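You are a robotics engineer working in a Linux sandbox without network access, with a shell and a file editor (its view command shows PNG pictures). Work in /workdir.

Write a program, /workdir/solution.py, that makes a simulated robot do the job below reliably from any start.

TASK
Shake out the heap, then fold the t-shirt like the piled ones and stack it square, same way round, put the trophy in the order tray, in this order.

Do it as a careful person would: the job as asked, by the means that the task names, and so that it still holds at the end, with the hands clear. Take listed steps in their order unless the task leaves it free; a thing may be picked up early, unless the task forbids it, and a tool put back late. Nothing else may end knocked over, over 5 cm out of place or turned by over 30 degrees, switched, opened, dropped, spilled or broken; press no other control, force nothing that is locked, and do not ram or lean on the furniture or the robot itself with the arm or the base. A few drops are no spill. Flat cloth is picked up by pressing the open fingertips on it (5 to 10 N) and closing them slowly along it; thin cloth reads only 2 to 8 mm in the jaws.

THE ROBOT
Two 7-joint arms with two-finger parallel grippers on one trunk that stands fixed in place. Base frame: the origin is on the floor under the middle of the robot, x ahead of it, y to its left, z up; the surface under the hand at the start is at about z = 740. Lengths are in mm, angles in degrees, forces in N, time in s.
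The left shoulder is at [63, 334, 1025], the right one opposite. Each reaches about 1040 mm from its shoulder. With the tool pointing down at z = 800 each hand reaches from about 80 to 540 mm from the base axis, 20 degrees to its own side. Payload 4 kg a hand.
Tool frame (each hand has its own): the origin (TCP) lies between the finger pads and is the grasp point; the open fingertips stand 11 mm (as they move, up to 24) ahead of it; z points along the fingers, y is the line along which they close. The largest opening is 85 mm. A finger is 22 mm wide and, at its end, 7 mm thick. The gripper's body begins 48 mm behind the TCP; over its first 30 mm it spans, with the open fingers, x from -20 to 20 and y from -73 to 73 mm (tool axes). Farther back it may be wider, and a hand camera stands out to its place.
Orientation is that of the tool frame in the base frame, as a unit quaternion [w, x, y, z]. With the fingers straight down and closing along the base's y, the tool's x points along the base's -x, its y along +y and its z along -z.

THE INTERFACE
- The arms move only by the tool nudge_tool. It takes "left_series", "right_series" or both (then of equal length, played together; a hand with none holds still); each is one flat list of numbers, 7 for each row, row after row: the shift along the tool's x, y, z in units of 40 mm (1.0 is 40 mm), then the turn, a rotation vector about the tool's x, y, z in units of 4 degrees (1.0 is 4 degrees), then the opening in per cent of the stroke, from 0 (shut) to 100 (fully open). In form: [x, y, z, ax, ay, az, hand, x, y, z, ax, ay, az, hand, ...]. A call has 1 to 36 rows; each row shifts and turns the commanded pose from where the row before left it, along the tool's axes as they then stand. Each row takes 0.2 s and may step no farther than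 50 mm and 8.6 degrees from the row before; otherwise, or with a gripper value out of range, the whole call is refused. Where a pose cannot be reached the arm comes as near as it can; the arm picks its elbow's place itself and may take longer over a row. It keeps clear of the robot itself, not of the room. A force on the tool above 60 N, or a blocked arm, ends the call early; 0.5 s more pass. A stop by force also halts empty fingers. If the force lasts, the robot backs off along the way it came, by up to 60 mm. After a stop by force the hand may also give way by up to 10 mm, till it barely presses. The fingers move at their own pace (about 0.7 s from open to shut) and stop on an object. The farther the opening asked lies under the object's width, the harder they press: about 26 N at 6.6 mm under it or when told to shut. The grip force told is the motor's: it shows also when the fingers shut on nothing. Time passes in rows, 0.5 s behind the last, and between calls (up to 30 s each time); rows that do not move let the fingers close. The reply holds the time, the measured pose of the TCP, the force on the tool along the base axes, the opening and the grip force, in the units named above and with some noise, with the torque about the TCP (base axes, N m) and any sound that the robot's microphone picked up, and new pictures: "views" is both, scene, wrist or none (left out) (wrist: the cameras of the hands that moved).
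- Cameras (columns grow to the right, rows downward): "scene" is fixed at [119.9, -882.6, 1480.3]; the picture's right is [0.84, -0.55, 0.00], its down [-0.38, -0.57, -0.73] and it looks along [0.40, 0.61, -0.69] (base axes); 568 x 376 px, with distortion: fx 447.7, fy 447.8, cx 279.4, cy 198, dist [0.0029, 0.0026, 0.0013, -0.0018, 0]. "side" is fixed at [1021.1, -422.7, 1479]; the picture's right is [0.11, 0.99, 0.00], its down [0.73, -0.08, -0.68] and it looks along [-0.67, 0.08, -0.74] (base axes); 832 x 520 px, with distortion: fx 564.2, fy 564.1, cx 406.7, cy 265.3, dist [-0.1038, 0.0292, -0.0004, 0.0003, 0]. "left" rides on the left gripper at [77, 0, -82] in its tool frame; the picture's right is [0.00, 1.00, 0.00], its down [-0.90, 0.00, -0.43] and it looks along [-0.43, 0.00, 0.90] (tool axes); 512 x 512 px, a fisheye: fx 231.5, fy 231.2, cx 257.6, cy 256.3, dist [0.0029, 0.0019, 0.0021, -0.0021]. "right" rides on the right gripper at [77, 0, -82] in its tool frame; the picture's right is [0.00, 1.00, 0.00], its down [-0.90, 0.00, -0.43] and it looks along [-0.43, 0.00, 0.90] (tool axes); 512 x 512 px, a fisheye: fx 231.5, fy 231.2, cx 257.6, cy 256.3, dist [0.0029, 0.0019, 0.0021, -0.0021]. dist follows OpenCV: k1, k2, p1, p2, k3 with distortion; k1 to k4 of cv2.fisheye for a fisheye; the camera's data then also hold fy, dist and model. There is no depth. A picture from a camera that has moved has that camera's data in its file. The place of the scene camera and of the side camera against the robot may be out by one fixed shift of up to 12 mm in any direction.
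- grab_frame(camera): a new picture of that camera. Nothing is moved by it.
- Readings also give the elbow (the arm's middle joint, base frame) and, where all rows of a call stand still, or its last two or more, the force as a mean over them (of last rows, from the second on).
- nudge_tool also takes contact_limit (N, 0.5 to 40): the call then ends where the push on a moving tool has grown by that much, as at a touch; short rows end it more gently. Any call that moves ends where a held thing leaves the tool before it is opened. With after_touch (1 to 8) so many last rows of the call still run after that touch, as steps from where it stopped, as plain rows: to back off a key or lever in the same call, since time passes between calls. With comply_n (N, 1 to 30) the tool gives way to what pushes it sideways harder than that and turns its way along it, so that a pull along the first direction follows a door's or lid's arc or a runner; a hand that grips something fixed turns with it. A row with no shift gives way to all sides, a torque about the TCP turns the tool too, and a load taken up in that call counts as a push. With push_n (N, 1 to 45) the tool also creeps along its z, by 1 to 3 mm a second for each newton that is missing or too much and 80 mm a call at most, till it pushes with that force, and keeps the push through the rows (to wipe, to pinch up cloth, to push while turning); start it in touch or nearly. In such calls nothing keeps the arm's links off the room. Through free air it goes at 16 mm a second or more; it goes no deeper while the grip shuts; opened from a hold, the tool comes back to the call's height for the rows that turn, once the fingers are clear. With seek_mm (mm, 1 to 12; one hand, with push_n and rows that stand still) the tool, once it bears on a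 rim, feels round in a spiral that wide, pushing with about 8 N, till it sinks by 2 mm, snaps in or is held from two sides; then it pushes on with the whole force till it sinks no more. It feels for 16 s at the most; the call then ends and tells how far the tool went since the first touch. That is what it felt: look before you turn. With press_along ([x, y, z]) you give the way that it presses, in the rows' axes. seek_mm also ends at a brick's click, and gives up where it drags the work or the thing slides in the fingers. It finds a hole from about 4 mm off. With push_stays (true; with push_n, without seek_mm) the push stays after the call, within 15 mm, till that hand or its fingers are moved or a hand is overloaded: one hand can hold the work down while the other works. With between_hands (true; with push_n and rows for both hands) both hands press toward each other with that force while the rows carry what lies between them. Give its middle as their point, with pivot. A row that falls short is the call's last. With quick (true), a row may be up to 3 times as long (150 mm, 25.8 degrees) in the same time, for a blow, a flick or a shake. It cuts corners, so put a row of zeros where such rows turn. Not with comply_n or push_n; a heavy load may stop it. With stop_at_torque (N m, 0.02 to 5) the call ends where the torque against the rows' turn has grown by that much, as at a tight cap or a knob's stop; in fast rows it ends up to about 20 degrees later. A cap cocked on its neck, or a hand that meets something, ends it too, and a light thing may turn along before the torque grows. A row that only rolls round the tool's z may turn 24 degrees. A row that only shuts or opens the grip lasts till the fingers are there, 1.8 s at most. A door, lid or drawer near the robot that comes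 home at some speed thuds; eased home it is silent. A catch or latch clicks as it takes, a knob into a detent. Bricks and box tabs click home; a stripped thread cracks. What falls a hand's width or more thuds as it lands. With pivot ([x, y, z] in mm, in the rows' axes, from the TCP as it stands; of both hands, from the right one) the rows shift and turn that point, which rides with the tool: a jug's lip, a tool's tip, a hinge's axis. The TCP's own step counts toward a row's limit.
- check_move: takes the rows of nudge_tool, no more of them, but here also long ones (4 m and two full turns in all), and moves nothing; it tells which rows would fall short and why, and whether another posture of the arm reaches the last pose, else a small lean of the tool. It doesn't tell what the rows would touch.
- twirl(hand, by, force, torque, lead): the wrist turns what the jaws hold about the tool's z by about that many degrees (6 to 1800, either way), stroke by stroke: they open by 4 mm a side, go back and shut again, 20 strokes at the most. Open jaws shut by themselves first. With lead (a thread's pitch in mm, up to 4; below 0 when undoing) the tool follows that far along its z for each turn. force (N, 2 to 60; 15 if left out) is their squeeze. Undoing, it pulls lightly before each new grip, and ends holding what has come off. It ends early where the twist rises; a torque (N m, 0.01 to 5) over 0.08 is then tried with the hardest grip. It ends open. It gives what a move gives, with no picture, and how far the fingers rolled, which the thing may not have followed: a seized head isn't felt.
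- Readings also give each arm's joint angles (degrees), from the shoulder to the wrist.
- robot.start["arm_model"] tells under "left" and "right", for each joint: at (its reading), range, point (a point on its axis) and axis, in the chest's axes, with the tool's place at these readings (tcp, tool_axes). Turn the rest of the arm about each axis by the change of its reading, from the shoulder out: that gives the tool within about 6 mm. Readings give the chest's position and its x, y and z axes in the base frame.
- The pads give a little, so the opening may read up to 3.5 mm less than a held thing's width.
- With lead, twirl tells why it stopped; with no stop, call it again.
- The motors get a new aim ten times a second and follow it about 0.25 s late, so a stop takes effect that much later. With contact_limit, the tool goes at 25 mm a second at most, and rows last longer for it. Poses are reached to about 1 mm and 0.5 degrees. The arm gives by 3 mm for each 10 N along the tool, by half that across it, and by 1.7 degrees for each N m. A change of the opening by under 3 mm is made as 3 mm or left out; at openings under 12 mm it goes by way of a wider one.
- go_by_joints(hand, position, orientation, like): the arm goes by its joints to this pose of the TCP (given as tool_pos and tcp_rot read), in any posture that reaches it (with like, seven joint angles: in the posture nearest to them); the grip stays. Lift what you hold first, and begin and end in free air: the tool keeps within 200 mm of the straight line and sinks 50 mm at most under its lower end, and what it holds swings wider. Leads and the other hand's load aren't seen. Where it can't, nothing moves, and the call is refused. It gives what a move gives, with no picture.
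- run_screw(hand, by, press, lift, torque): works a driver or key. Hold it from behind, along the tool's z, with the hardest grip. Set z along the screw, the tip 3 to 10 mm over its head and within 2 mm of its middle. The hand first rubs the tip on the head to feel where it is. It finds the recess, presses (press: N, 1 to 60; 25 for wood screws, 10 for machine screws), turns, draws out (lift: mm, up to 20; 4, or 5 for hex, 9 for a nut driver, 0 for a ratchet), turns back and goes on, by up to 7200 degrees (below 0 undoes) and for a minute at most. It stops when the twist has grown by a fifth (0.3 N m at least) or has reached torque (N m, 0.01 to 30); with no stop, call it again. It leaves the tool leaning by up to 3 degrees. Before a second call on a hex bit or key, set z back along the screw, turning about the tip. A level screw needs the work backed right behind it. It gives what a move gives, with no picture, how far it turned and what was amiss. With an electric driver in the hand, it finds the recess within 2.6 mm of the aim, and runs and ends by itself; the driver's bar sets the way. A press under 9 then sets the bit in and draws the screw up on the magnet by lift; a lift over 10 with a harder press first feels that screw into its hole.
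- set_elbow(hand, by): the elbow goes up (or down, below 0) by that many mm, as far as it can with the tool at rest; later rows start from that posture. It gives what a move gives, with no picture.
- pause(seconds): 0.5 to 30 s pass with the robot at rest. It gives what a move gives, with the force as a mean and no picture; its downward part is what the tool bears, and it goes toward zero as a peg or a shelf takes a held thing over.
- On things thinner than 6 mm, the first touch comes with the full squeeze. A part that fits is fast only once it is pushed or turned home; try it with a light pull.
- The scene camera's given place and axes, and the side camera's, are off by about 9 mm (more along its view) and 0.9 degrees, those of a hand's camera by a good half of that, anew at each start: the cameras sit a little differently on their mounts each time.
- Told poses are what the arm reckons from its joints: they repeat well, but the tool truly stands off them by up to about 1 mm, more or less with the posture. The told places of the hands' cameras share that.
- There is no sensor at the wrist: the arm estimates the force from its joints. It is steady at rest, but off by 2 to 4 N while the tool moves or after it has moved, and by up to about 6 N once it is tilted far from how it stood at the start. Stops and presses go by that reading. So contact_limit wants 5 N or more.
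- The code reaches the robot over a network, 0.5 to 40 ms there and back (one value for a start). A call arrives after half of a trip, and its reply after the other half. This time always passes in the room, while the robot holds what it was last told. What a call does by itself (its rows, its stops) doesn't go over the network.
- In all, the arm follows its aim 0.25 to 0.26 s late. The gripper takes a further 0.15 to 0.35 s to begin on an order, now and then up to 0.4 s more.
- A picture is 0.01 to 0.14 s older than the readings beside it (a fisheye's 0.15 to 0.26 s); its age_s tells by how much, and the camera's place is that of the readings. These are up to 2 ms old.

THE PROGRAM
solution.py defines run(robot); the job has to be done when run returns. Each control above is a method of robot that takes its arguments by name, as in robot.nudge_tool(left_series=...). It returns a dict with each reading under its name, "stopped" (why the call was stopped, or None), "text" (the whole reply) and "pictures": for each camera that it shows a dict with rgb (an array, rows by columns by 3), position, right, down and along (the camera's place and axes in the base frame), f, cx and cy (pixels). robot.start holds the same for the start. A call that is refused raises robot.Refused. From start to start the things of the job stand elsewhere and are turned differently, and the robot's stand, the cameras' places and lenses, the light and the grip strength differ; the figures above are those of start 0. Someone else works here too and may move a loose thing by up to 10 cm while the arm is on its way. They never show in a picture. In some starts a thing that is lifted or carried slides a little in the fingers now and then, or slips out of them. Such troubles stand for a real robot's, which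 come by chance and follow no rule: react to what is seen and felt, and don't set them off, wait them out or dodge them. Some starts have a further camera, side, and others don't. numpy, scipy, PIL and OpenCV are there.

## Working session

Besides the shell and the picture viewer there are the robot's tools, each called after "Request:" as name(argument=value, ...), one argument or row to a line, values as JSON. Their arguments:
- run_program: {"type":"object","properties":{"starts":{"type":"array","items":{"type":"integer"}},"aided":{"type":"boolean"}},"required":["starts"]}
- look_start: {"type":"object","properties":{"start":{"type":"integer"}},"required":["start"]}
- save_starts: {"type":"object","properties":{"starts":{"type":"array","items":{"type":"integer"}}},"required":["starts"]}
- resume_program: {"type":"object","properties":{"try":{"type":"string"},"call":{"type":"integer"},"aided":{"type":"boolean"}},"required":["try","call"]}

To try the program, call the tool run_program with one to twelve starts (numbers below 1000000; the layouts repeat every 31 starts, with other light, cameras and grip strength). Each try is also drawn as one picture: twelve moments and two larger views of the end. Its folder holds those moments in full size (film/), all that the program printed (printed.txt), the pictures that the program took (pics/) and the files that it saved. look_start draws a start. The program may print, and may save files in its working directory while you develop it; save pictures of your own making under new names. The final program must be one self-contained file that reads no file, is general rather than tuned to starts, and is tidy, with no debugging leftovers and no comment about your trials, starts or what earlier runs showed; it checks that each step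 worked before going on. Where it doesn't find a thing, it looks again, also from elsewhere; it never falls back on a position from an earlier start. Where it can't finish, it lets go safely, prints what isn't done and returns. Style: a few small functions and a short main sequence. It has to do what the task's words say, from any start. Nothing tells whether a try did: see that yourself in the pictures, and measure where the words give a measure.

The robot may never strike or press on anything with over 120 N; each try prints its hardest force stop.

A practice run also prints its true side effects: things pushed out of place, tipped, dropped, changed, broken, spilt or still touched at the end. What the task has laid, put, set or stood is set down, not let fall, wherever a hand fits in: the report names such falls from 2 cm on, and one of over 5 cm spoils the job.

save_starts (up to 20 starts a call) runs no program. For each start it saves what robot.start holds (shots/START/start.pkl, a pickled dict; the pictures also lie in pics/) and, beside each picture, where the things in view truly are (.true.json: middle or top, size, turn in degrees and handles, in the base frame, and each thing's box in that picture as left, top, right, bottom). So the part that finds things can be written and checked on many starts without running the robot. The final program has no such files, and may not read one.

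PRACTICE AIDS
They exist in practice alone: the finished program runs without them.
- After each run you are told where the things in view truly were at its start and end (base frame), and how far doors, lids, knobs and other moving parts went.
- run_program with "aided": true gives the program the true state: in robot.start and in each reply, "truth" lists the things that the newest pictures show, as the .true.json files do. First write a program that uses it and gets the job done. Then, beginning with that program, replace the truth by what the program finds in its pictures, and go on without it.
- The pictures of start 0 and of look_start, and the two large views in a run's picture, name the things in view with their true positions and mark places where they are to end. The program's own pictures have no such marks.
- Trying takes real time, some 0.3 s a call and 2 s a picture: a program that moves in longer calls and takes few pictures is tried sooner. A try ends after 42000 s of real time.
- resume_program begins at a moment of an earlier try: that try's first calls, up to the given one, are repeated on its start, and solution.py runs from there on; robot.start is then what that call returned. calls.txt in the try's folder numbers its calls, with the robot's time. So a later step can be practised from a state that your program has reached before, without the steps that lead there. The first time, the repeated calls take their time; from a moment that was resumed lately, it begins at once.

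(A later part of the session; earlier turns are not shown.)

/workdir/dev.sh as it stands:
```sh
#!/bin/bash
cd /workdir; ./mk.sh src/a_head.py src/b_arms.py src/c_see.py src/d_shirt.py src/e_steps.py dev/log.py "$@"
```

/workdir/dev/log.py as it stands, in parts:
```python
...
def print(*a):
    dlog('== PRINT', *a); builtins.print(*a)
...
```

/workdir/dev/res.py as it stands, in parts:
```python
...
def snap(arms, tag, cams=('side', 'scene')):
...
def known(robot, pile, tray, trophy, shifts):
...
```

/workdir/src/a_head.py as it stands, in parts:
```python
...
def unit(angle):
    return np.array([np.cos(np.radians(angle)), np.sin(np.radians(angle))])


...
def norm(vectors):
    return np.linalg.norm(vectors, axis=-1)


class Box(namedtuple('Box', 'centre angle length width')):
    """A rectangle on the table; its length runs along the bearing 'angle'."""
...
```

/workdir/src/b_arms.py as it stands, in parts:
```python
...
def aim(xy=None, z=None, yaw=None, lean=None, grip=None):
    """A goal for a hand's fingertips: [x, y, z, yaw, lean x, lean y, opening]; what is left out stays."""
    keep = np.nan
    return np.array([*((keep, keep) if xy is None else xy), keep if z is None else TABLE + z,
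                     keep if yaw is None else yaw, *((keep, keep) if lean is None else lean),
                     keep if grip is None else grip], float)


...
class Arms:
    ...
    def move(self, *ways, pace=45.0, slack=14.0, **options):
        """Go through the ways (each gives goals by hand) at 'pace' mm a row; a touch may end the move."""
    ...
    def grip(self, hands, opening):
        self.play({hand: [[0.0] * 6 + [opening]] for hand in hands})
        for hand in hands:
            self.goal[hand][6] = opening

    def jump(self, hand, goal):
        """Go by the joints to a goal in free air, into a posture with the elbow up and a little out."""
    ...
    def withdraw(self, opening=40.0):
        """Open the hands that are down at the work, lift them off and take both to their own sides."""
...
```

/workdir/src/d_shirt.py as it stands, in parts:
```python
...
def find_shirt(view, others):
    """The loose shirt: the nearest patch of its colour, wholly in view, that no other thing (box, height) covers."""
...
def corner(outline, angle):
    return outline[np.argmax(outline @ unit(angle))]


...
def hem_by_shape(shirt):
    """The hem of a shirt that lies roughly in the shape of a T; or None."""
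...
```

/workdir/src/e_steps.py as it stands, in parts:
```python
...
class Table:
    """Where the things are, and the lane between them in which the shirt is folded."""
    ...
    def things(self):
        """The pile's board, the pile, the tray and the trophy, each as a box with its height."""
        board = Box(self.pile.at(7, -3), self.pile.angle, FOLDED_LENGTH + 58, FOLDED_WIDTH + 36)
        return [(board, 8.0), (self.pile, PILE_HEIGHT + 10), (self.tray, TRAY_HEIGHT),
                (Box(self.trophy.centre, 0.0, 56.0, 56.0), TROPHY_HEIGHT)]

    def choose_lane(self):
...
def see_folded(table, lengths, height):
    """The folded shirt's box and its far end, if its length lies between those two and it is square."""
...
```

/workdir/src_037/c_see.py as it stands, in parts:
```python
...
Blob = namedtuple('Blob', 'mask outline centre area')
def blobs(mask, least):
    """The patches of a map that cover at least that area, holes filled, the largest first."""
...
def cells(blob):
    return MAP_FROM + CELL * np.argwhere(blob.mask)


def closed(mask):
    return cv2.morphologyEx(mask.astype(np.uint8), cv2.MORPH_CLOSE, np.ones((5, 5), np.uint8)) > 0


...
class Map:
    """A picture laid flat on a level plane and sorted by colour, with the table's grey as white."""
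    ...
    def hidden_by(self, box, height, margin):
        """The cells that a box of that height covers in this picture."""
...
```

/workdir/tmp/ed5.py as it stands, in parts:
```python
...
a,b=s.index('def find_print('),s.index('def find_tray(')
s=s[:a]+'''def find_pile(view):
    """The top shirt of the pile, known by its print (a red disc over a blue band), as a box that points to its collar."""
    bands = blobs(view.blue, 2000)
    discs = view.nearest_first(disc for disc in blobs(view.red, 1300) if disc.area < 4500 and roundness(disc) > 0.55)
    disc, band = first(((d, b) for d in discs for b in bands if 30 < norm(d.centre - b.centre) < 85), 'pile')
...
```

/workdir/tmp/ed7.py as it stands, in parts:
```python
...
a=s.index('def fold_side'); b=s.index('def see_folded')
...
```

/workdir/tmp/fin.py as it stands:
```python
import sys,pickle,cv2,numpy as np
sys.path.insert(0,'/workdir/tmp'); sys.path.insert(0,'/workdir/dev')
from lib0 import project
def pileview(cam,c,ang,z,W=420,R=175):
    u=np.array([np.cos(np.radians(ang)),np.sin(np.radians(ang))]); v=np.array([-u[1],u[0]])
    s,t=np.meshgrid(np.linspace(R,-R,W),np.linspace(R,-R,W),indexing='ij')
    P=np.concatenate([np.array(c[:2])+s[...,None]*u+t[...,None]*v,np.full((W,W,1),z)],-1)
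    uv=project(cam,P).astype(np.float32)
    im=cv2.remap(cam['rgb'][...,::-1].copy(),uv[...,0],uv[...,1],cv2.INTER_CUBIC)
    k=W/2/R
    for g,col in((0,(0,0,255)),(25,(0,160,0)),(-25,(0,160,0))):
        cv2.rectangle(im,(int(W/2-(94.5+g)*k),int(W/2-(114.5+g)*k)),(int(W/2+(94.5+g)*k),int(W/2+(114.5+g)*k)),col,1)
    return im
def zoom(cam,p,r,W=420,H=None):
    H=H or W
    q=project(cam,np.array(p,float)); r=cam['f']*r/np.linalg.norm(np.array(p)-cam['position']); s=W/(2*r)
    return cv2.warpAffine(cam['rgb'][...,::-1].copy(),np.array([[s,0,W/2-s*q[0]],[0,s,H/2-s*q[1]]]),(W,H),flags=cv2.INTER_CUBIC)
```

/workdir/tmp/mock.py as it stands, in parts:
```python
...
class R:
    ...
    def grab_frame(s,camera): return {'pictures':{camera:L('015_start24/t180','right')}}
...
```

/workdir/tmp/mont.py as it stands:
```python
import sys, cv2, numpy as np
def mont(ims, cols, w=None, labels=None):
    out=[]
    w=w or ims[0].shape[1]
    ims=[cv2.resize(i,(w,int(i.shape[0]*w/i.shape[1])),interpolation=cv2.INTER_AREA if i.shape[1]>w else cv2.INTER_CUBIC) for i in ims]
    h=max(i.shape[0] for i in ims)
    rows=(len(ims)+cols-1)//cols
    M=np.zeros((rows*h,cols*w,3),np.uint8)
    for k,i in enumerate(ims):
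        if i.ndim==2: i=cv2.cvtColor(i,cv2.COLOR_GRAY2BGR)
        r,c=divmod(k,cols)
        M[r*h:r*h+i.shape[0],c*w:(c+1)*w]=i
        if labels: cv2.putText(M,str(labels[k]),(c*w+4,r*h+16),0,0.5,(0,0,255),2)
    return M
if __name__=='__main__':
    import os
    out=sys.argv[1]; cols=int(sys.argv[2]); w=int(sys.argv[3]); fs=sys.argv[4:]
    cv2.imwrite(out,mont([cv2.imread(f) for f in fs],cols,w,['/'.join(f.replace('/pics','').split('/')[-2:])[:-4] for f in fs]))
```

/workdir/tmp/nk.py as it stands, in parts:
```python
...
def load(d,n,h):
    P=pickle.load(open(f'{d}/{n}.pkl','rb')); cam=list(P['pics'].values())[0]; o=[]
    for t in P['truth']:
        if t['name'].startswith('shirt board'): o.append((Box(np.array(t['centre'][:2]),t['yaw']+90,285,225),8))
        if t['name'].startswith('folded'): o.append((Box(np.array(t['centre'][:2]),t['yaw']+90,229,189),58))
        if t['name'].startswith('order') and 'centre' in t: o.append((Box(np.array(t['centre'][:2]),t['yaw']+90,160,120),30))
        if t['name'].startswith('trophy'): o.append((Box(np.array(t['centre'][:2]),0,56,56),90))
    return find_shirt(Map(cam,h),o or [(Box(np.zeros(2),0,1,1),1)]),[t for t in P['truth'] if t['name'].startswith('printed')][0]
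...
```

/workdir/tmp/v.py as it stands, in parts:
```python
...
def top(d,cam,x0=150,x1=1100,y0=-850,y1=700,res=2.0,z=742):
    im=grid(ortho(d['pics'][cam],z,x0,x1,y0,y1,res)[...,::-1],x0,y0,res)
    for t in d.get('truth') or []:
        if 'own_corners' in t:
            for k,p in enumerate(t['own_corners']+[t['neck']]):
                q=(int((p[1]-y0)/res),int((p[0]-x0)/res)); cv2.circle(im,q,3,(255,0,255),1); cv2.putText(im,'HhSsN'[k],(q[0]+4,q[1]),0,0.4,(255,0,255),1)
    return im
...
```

View /workdir/tmp/a.jpg

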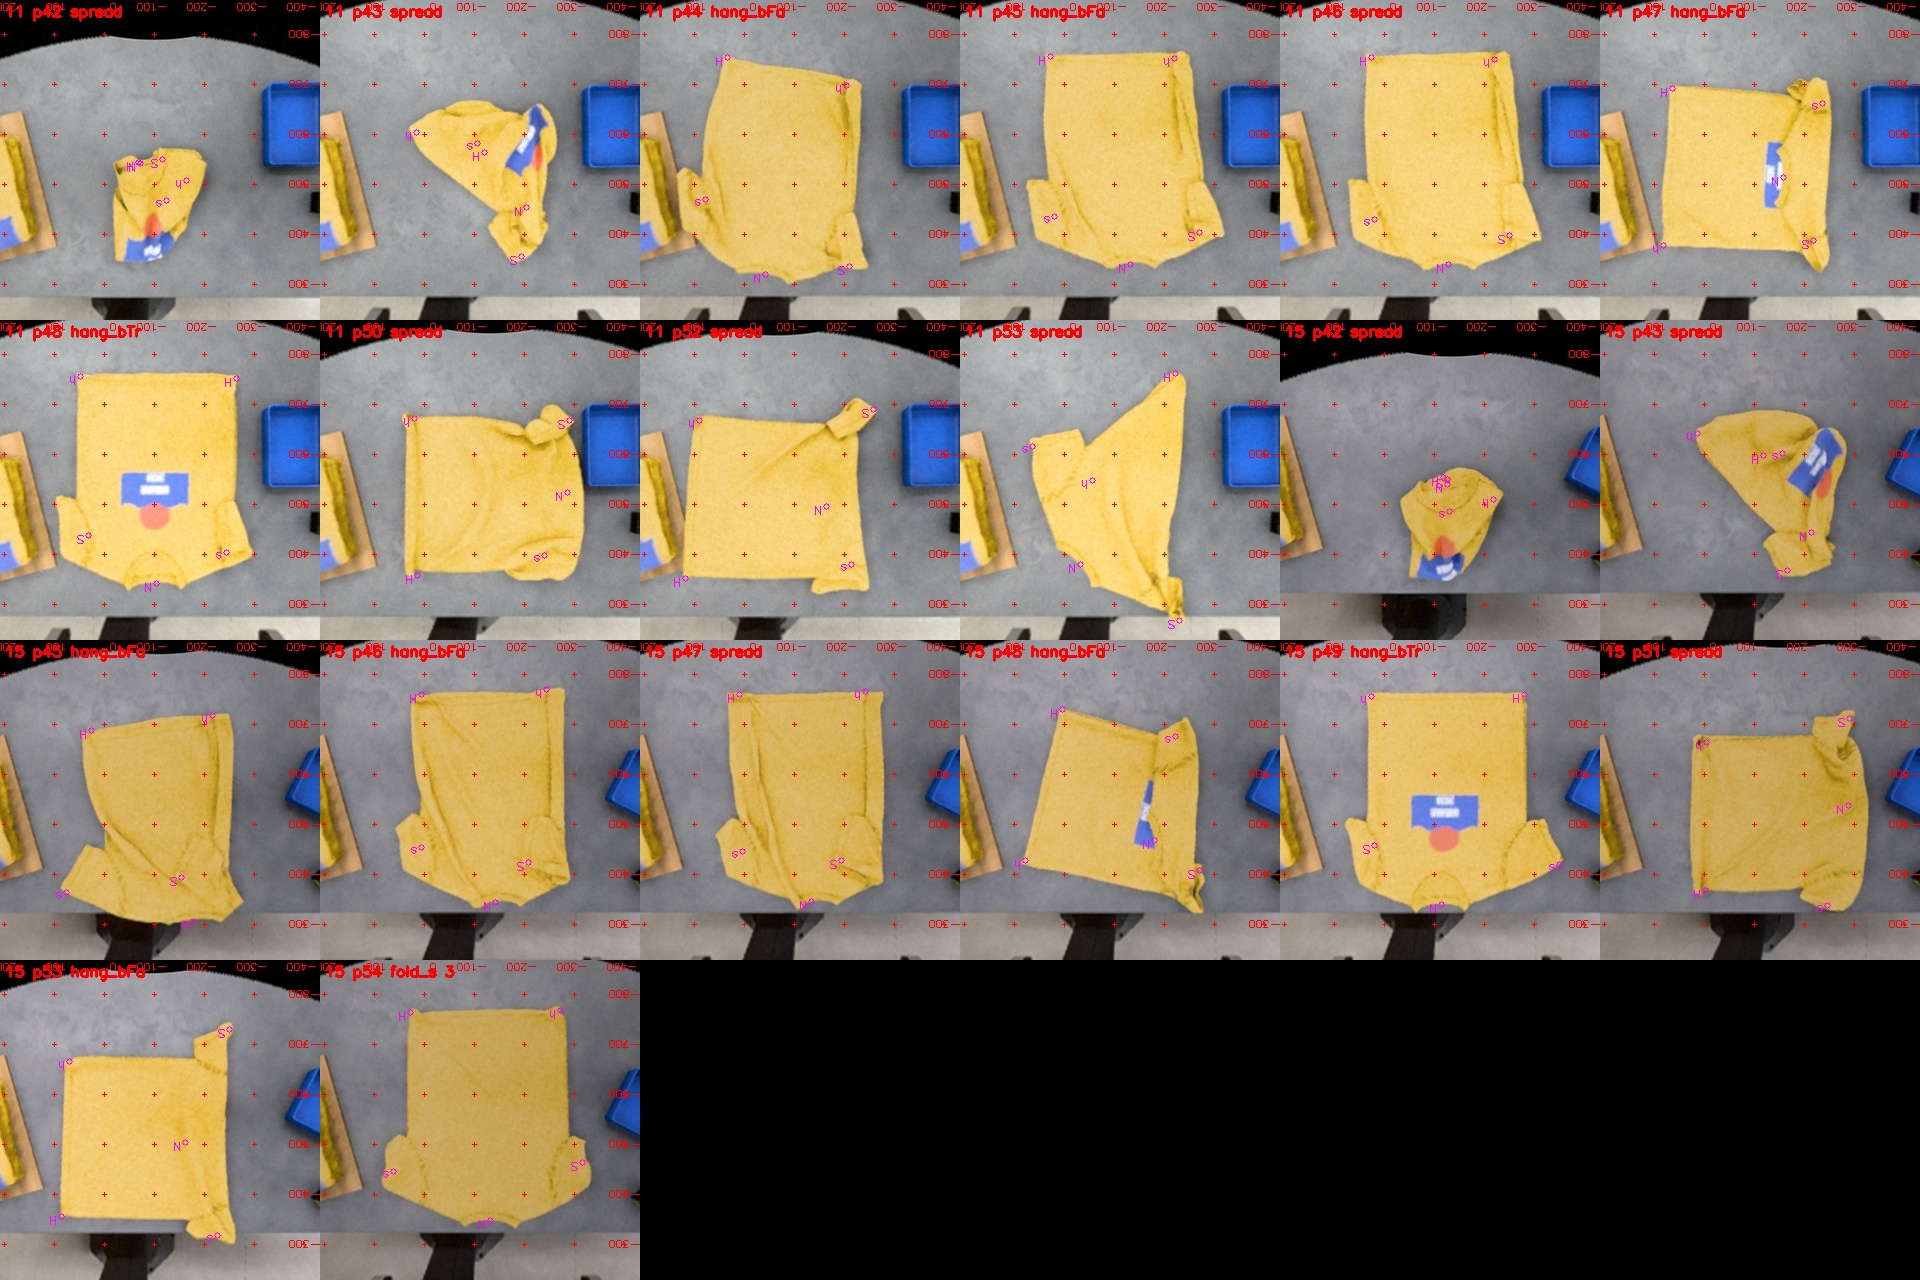

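```bash
cd /workdir && for f in runs/03[3-8]_start*/log.txt; do awk -v f=$f '/find_shirt/{for(i=1;i<=NF;i++) if($i=="print") p=$(i+1); if(w){printf "%s->%d ", w, p; w=""}} /== hang_by_hem/{w=sprintf("%s%d",substr($3,1,1),p)}' $f; done | tr ' ' '\n' | sort | uniq -c | tr '\n' ' ' | tr -s ' '; echo; grep -A3 -E '^<p(50|52) ' runs/038_start111/log.txt | cut -c1-150
cat > tmp/hm.py <<'E'
import sys,pickle,re,glob,cv2,numpy as np
exec(''.join(open(f'/workdir/src/{f}.py').read() for f in ('a_head','b_arms','c_see','d_shirt','e_steps')))
P=pickle.load(open('/workdir/runs/038_start111/p52.pkl','rb')); cam=list(P['pics'].values())[0]
v=Map(cam,6.); b=blobs(closed(v.warm),16000)[0]; pts=cells(b)
for angle in range(76,100,2):
    depth=pts@unit(angle); band=pts[depth>depth.max()-70]; w=np.ptp(band@unit(angle+90)); print(angle,round(w),round(len(band)*4/70/w,3))
E
python3 tmp/hm.py
```

```text
 54 F0->0 1 F0->6312 1 F2052->7060 1 F2296->6704 1 F2468->6772 1 T3296->0 1 T6076->0 1 T6584->0 1 T6632->0 1 T6640->0 2 T6652->0 1 T6688->0 1 T6700->0 1 T6704->0 1 T6724->0 1 T6728->0 1 T6748->0 1 T6760->0 1 T6768->0 3 T6772->0 1 T6788->0 1 T6808->0 1 T6820->0 1 T6828->0 1 T6832->0 1 T6848->0 1 T6852->0 1 T6864->0 1 T6872->0 1 T6888->0 1 T6892->0 1 T6904->0 1 T6908->0 1 T6916->0 1 T6920->0 1 T6924->0 1 T6944->0 1 T6988->0 1 T7060->0 2 T7088->0 1 T7108->0 1 T7112->0 1 T7172->0 1 T7268->0 
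<p50 right t=803.2 real=4499>
    find_shirt [ 517. -137.] area 112132.0 print 0.0 box [ 524. -139.] -0.1 352x366 {'centre': [516, -158, 750], 'top_z': 780, 'own_corners': [[359, 1
    find_hem [518.  39.] -268.2 0x320
    lies_flat False
--
<p52 right t=850.1 real=4758>
    find_shirt [510. -70.] area 115080.0 print 0.0 box [519. -72.] -1.0 395x379 {'centre': [508, -106, 747], 'top_z': 772, 'own_corners': [[353, 118, 
    find_hem None
== spread 24
76 210 0.65
78 218 0.659
80 225 0.664
82 230 0.66
84 239 0.649
86 251 0.64
88 256 0.644
90 256 0.646
92 254 0.672
94 283 0.615
96 282 0.63
98 283 0.643
```

```bash
cd /workdir && cat > tmp/tb.py <<'E'
import sys,pickle,re,glob,cv2,numpy as np
exec(''.join(open(f'/workdir/src/{f}.py').read() for f in ('a_head','b_arms','c_see','d_shirt','e_steps')))
num=lambda s:[float(x) for x in re.findall(r'-?\d+\.?\d*',s)]
def setup(d,upto='zzz'):
    r={}; stage=''
    for l in open(f'/workdir/runs/{d}/log.txt'):
        if l.startswith(upto): break
        if l.startswith('== '): stage=l.split()[1]
        if l.startswith('    find_pile') and stage!='check_stack': r['pile']=num(l.split('{')[0])
        if l.startswith('    find_tray'): r['tray']=num(l.split('{')[0])
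        if l.startswith('    find_trophy'): r['trophy']=num(l)[:2]
        if l.startswith('lane'): n=num(l); r['shifts']={'left':n[4:7],'right':n[7:10]}; r['collar_x']=n[2]
    return r
def table(r):
    t=Table.__new__(Table); t.pile=Box(np.array(r['pile'][:2]),*r['pile'][2:]); t.tray=Box(np.array(r['tray'][:2]),*r['tray'][2:]); t.trophy=Blob(None,None,np.array(r['trophy']),1); return t
if __name__=='__main__':
    for d in sys.argv[1:]: print(f"    {setup(d,'== fold_across')},")
E
python3 - <<'E'
import sys; sys.path.insert(0,'/workdir/tmp')
from tb import *
t=table(setup('038_start111','<p52'))
P=pickle.load(open('/workdir/runs/038_start111/p52.pkl','rb')); cam=list(P['pics'].values())[0]
v=Map(cam,6.); b=find_shirt(v,t.things()); pts=cells(b)
for angle in range(76,100,2):
    depth=pts@unit(angle); band=pts[depth>depth.max()-70]; w=np.ptp(band@unit(angle+90)); print(angle,round(w),round(len(band)*4/70/w,3))
im=np.dstack([v.grey]*3).clip(0,255).astype(np.uint8); im[b.mask,0]=0; im[np.any([v.hidden_by(x,h,5) for x,h in t.things()],0),2]=80
cv2.imwrite('/workdir/tmp/a.jpg',cv2.resize(im[20:330,200:600][::-1,::-1],None,fx=2,fy=2))
E
```

```text
76 332 0.575
78 332 0.632
80 331 0.701
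82 330 0.763
84 329 0.809
86 329 0.835
88 328 0.836
90 328 0.83
92 329 0.75
94 329 0.671
96 329 0.594
98 328 0.518
```

View /workdir/tmp/a.jpg

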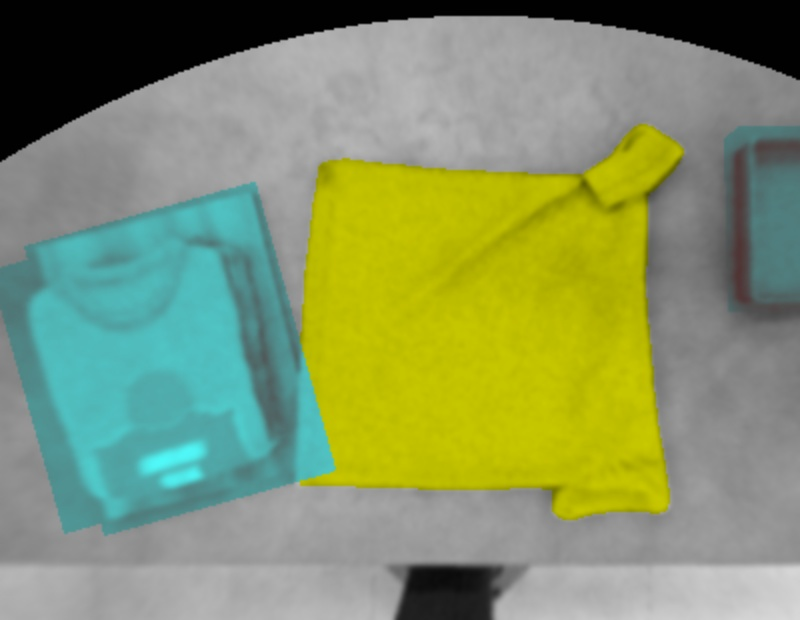

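```bash
cd /workdir && cat > tmp/hm2.py <<'E'
import sys,os; sys.path.insert(0,'/workdir/tmp')
from tb import *
for d in sorted(glob.glob('/workdir/runs/0[23][0-9]_start*')):
    if not os.path.exists(d+'/log.txt'): continue
    L=open(d+'/log.txt').read().split('\n')
    for i,l in enumerate(L):
        if l.startswith('<p'): pic=l[1:].split()[0]
        if l.startswith('    find_hem'):
          try:
            t=table(setup(d.split('/')[-1],'<'+pic+' '))
            t.pile=t.pile._replace(length=229,width=189)
            P=pickle.load(open(f'{d}/{pic}.pkl','rb')); cam=list(P['pics'].values())[0]
            b=find_shirt(Map(cam,6.),t.things()); pts=cells(b); best=(0,None)
            if b.area<50000: continue
            for angle in range(-180,180,2):
                depth=pts@unit(angle); band=pts[depth>depth.max()-70]; w=np.ptp(band@unit(angle+90)); f=len(band)*4/70/w
                if 300<w<360 and f>best[0]: best=f,angle,band
            if 0.72<best[0]<=0.9:
                c=np.array([corner(best[2],best[1]+s) for s in (45,-45)]); H=np.array([t for t in P['truth'] if t['name'].startswith('printed')][0]['own_corners'])[:2,:2]
                print(f'{best[0]:.3f}',d[-12:],pic,int(b.area),norm(c[:,None]-H).min(1).round(),hem_by_shape(b) is not None)
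          except Exception as e: pass
E
timeout 550 python3 tmp/hm2.py | sort -r; python3 tmp/tb.py 038_start113 038_start111 038_start109 037_start88 037_start89 037_start101
```

```text
0.899 /028_start41 p90 105680 [44. 51.] False
0.898 /037_start96 p42 115832 [10.  0.] True
0.893 028_start131 p92 77596 [312. 183.] False
0.893 /035_start82 p33 134448 [ 1. 35.] True
0.893 /028_start75 p38 54836 [324.  17.] False
0.890 /035_start49 p43 111952 [ 32. 308.] False
0.889 028_start131 p66 90344 [83. 95.] False
0.888 /033_start82 p19 136340 [10. 16.] True
0.887 /035_start49 p27 119452 [17. 18.] True
0.883 028_start131 p90 52536 [  9. 307.] False
0.883 /037_start96 p35 58436 [214.  72.] False
0.880 038_start109 p48 134696 [ 9. 34.] True
0.879 /037_start97 p18 138780 [ 8. 20.] True
0.877 028_start131 p68 97656 [86. 96.] False
0.876 /037_start96 p37 63776 [210.  76.] False
0.876 /035_start49 p40 140448 [6. 7.] True
0.874 038_start111 p46 135580 [12. 33.] True
0.871 /028_start70 p77 80004 [375. 289.] False
0.869 /028_start76 p37 56448 [30. 65.] False
0.869 /028_start65 p34 71428 [365. 182.] False
0.867 /028_start41 p86 50044 [276.  83.] False
0.866 /035_start49 p36 136688 [ 9. 14.] True
0.866 /028_start41 p92 71444 [ 29. 309.] False
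0.864 /035_start82 p25 132060 [ 4. 12.] True
0.863 /035_start49 p35 136436 [ 7. 14.] True
0.862 /035_start81 p23 135684 [7. 3.] True
0.862 /032_start57 p19 137844 [17. 17.] True
0.858 /035_start81 p22 135832 [7. 3.] True
0.857 /035_start82 p29 132172 [ 4. 14.] True
0.856 /028_start70 p93 83328 [384. 279.] False
0.855 /035_start49 p45 142316 [19. 12.] True
0.855 /028_start70 p71 79648 [362. 290.] False
0.854 /028_start70 p69 79268 [363. 288.] False
0.851 /037_start90 p37 106844 [436. 341.] False
0.850 028_start131 p42 78500 [13. 38.] False
0.849 /028_start70 p79 81196 [379. 281.] False
0.849 /028_start70 p75 79828 [369. 290.] False
0.848 /028_start70 p89 83340 [386. 281.] False
0.846 /028_start70 p85 83412 [384. 281.] False
0.844 /028_start70 p91 83148 [385. 279.] False
0.844 /028_start70 p73 79608 [366. 288.] False
0.842 /037_start87 p48 105716 [20.  8.] False
0.842 /028_start75 p40 99396 [331.  14.] False
0.842 /028_start41 p98 85172 [261. 255.] False
0.841 /028_start70 p83 83412 [385. 281.] False
0.841 /028_start41 p59 83676 [ 56. 153.] False
0.841 /028_start41 p57 82196 [207. 376.] False
0.839 /028_start70 p87 83392 [385. 281.] False
0.838 /028_start65 p36 66692 [350. 209.] False
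0.836 038_start111 p52 115076 [ 1. 10.] False
0.836 /037_start87 p50 133504 [14.  6.] True
0.834 /028_start68 p59 114248 [285. 210.] False
0.831 /028_start70 p81 82164 [383. 281.] False
0.830 /028_start70 p65 80448 [357. 287.] False
0.828 /028_start68 p58 114628 [287. 211.] False
0.828 /028_start41 p55 87636 [178. 300.] False
0.827 /028_start70 p67 80128 [360. 288.] False
0.826 038_start115 p43 63836 [160. 258.] False
0.824 /028_start68 p57 114848 [294. 221.] False
0.823 028_start131 p70 86432 [192.  69.] False
0.823 /035_start49 p18 141020 [19. 21.] True
0.823 /028_start68 p60 114064 [284. 209.] False
0.816 038_start111 p43 56176 [154. 226.] False
0.813 028_start131 p94 56732 [297. 110.] False
0.809 028_start131 p39 63372 [64.  5.] False
0.807 /035_start82 p31 93296 [274.  85.] False
0.807 /035_start81 p25 88952 [267.  98.] False
0.806 028_start131 p43 93652 [129. 222.] False
0.804 /028_start76 p83 73600 [310.  26.] False
0.801 /035_start49 p41 82000 [14. 27.] False
0.800 028_start131 p44 114708 [352.  57.] False
0.799 /035_start81 p27 129324 [348. 343.] True
0.799 /035_start49 p47 59860 [279.  93.] False
0.793 038_start111 p53 95812 [214. 148.] False
0.793 038_start109 p46 123388 [17. 19.] True
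0.793 /035_start49 p46 94468 [214. 107.] False
0.792 /035_start49 p38 87508 [271.  59.] False
0.791 /035_start49 p20 96112 [290. 117.] False
0.789 038_start109 p39 76304 [390. 153.] False
0.789 028_start131 p41 121172 [406. 325.] True
0.789 /035_start81 p40 90688 [ 90. 260.] False
0.787 /028_start41 p61 104968 [312. 358.] False
0.786 038_start111 p45 135204 [ 9. 32.] True
0.786 /037_start90 p38 102020 [177. 346.] False
0.784 /035_start81 p32 105404 [328. 323.] False
0.783 /032_start57 p20 105344 [155. 225.] False
0.780 /028_start68 p39 90384 [200. 337.] False
0.779 /037_start87 p49 90232 [231. 181.] False
0.778 /037_start96 p41 106140 [273. 256.] False
0.778 /028_start70 p42 88588 [132. 231.] False
0.776 /035_start81 p31 83124 [ 71. 297.] False
0.773 /037_start88 p50 85796 [123. 215.] False
0.773 /028_start67 p37 117352 [311. 393.] False
0.771 /037_start88 p49 75068 [ 51. 261.] False
0.767 /028_start65 p37 94836 [256. 223.] False
0.765 /035_start49 p42 98812 [124. 233.] False
0.764 /035_start81 p33 81492 [ 77. 293.] False
0.763 /035_start81 p28 76700 [ 54. 308.] False
0.761 /028_start75 p41 100572 [355. 195.] False
0.760 /028_start76 p84 115480 [209. 301.] False
0.759 /028_start76 p61 78832 [243.  85.] False
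0.759 /028_start68 p56 68976 [362. 211.] False
0.758 028_start131 p71 109696 [271. 331.] False
0.756 /035_start81 p29 126748 [378. 352.] False
0.755 /035_start81 p34 101660 [335. 341.] False
0.752 /037_start90 p33 68048 [428. 175.] False
0.747 /035_start81 p39 130572 [337. 433.] True
0.745 /028_start75 p60 53444 [241.  84.] False
0.739 038_start111 p44 130264 [ 6. 31.] True
0.738 /037_start88 p47 76664 [109. 286.] False
0.733 /028_start67 p38 90312 [141. 263.] False
0.731 /037_start96 p40 79472 [144. 295.] False
0.730 /028_start41 p31 70580 [269.   6.] False
0.723 /037_start88 p48 106864 [36. 89.] False
0.722 /028_start41 p58 88808 [303.  80.] False
    {'pile': [508.0, 254.0, -4.0, 229.0, 189.0], 'tray': [574.0, -488.0, 60.6, 120.0, 160.0], 'trophy': [380.0, -567.0], 'shifts': {'left': [-4.0, -1.0, -5.0], 'right': [5.0, -4.0, 3.0]}, 'collar_x': 330.0},
    {'pile': [474.0, 239.0, 15.4, 229.0, 189.0], 'tray': [615.0, -374.0, 1.1, 162.0, 122.0], 'trophy': [464.0, -437.0], 'shifts': {'left': [-4.0, -1.0, -1.0], 'right': [-0.0, -5.0, -6.0]}, 'collar_x': 330.0},
    {'pile': [504.0, 164.0, -4.7, 229.0, 189.0], 'tray': [604.0, -468.0, 24.2, 161.0, 121.0], 'trophy': [445.0, -520.0], 'shifts': {'left': [1.0, -2.0, -14.0], 'right': [6.0, 2.0, -4.0]}, 'collar_x': 336.0},
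    {'pile': [467.0, 273.0, 13.7, 229.0, 189.0], 'tray': [570.0, -465.0, 76.0, 121.0, 161.0], 'trophy': [395.0, -522.0], 'shifts': {'left': [-6.0, -2.0, -1.0], 'right': [-1.0, -2.0, -5.0]}, 'collar_x': 330.0},
    {'pile': [493.0, 355.0, 3.0, 229.0, 189.0], 'tray': [552.0, -418.0, 9.2, 161.0, 121.0], 'trophy': [365.0, -467.0], 'shifts': {'left': [-8.0, 3.0, -10.0], 'right': [5.0, 8.0, 4.0]}, 'collar_x': 330.0},
    {'pile': [448.0, 202.0, -11.3, 229.0, 189.0], 'tray': [610.0, -517.0, 24.4, 163.0, 123.0], 'trophy': [443.0, -541.0], 'shifts': {'left': [2.0, 4.0, -15.0], 'right': [-4.0, 3.0, -13.0]}, 'collar_x': 330.0},
```

```bash
cd /workdir && (echo "SETUPS = ["; python3 tmp/tb.py 038_start113 038_start111 038_start109 037_start88 037_start89 037_start101; echo "]"; cat <<'E'
def resumed(robot):
    r = robot.grab_frame(camera='scene')
    c = np.array([t for t in r['truth'] if t['name'].startswith('trophy')][0]['centre'][:2])
    s = dict(min(SETUPS, key=lambda s: norm(c - s['trophy']) + abs(robot.start['time_s'] - s.get('t', robot.start['time_s']))))
    x = s.pop('collar_x'); s.pop('t', 0)
    arms, table = known(robot, **s); table.collar_x = x; table.stacked = False; table.choose_lane()
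    return arms, table
E
) > dev/setups.py; cat > dev/t1.py <<'E'
def run(robot):
    arms, table = resumed(robot)
    for z in (16, 11):
        strip, _ = see_folded(table, (395, 475), 16.0)
        at = lambda out: strip.at(125 - strip.length / 2, -(strip.width / 2 + out))
        arms.jump('right', aim(at(20), 100, 180, (0, -20)))
        arms.grip(['right'], 0)
        arms.move({'right': aim(z=z)})
        arms.move({'right': aim(at(-20))}, pace=12.0)
        snap(arms, 'mid', ('scene', 'right'))
        arms.move({'right': aim(at(-75), z + 6)}, pace=12.0)
        snap(arms, 'end', ('scene', 'right'))
        arms.move({'right': aim(at(-95), 70)})
        arms.withdraw()
    see_folded(table, (395, 475), 16.0)
E
./dev.sh dev/res.py dev/setups.py dev/t1.py
```

```text
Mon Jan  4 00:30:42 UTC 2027
```

Request:
resume_program(
  try="038_start113",
  call=128,
  aided=true,
)

```text
start 113: the program ran to its end; ended at 358 s after 35 calls; force stops 1, the hardest at 60 N; side effects: none; picture: runs/039_start113/film.png
truly, at the start (base frame, mm): printed yellow t-shirt middle [513.0, -131.0, 772.0], its own corners (two of the hem, then the upper outer ends) [[434.0, -135.0, 741.0], [506.0, -126.0, 741.0], [562.0, -229.0, 741.0], [458.0, -54.0, 741.0]], the middle of its top edge [597.0, -153.0, 745.0], 21% lying open; trophy middle [380.0, -567.0, 785.0], turned 168.0 degrees; order tray top [574.0, -487.0, 744.0], turned -119.0 degrees; order tray middle [574.0, -487.0, 755.0], turned -119.0 degrees
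truly, at the end (base frame, mm): printed yellow t-shirt middle [548.0, -94.0, 749.0], its own corners (two of the hem, then the upper outer ends) [[751.0, -109.0, 773.0], [747.0, -107.0, 764.0], [459.0, -127.0, 761.0], [444.0, -95.0, 756.0]], the middle of its top edge [355.0, -81.0, 743.0], 47% lying open; trophy middle [380.0, -567.0, 785.0], turned 168.0 degrees; order tray top [574.0, -487.0, 744.0], turned -119.0 degrees; folded yellow t-shirt middle [508.0, 253.0, 777.0], turned -94.0 degrees; folded yellow t-shirt middle [518.0, 240.0, 756.0], turned -97.0 degrees; shirt board middle [515.0, 249.0, 743.0], turned -96.0 degrees
```

Request:
resume_program(
  try="037_start88",
  call=123,
  aided=true,
)

```text
start 88: the program ran to its end; ended at 347 s after 35 calls; force stops 0; side effects: none; picture: runs/040_start88/film.png
truly, at the start (base frame, mm): printed yellow t-shirt middle [513.0, -131.0, 772.0], its own corners (two of the hem, then the upper outer ends) [[434.0, -135.0, 741.0], [506.0, -126.0, 741.0], [562.0, -229.0, 741.0], [458.0, -54.0, 741.0]], the middle of its top edge [597.0, -153.0, 745.0], 21% lying open; trophy middle [394.0, -521.0, 785.0], turned 13.0 degrees; order tray top [571.0, -464.0, 744.0], turned -104.0 degrees; order tray middle [571.0, -464.0, 755.0], turned -104.0 degrees; folded yellow t-shirt middle [467.0, 272.0, 777.0], turned -77.0 degrees; folded yellow t-shirt middle [480.0, 273.0, 756.0], turned -80.0 degrees; shirt board middle [474.0, 270.0, 743.0], turned -78.0 degrees
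truly, at the end (base frame, mm): printed yellow t-shirt middle [539.0, -117.0, 750.0], its own corners (two of the hem, then the upper outer ends) [[754.0, -120.0, 765.0], [744.0, -120.0, 748.0], [452.0, -123.0, 782.0], [417.0, -130.0, 751.0]], the middle of its top edge [344.0, -124.0, 742.0], 46% lying open; trophy middle [394.0, -521.0, 785.0], turned 13.0 degrees; order tray top [571.0, -464.0, 744.0], turned -104.0 degrees; folded yellow t-shirt middle [467.0, 272.0, 777.0], turned -77.0 degrees; folded yellow t-shirt middle [480.0, 273.0, 756.0], turned -80.0 degrees; shirt board middle [474.0, 270.0, 743.0], turned -78.0 degrees
```

```bash
cd /workdir && cat > tmp/rs.py <<'E'
# rs.py cols W RUNDIR...: every picture in which the shirt was found
import sys; sys.path.insert(0,'/workdir/tmp')
from g import *
cols,w=int(sys.argv[1]),int(sys.argv[2]); ims=[];lab=[]
for a in sys.argv[3:]:
    d=f'/workdir/runs/{a}'; b0=None; L=open(d+'/log.txt').read().split('\n')
    for i,l in enumerate(L):
        if l.startswith('<p'): pic=l[1:].split()[0]
        if l.startswith('    find_shirt') and not (i+2<len(L) and L[i+2].startswith('    find_shirt')):
            b=num(l.split('box')[1].split('{')[0]); b0=b0 or b
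            P=pickle.load(open(f'{d}/{pic}.pkl','rb'))
            im=top(P,list(P['pics'])[0],b0[0]-240,b0[0]+240,b0[1]-240,b0[1]+240,480/w,756)[::-1,::-1].astype(np.float32)
            im=np.clip(im+1.2*(im-cv2.GaussianBlur(im,(0,0),8))-20,0,255).astype(np.uint8)
            ims.append(im.copy()); lab.append(f'{a} {pic} {b[3]:.0f}x{b[4]:.0f}')
cv2.imwrite('/workdir/tmp/a.jpg',mont(ims,cols,w,lab))
E
python3 tmp/rs.py 3 500 039_start113 040_start88
```

```text
(no output)
```

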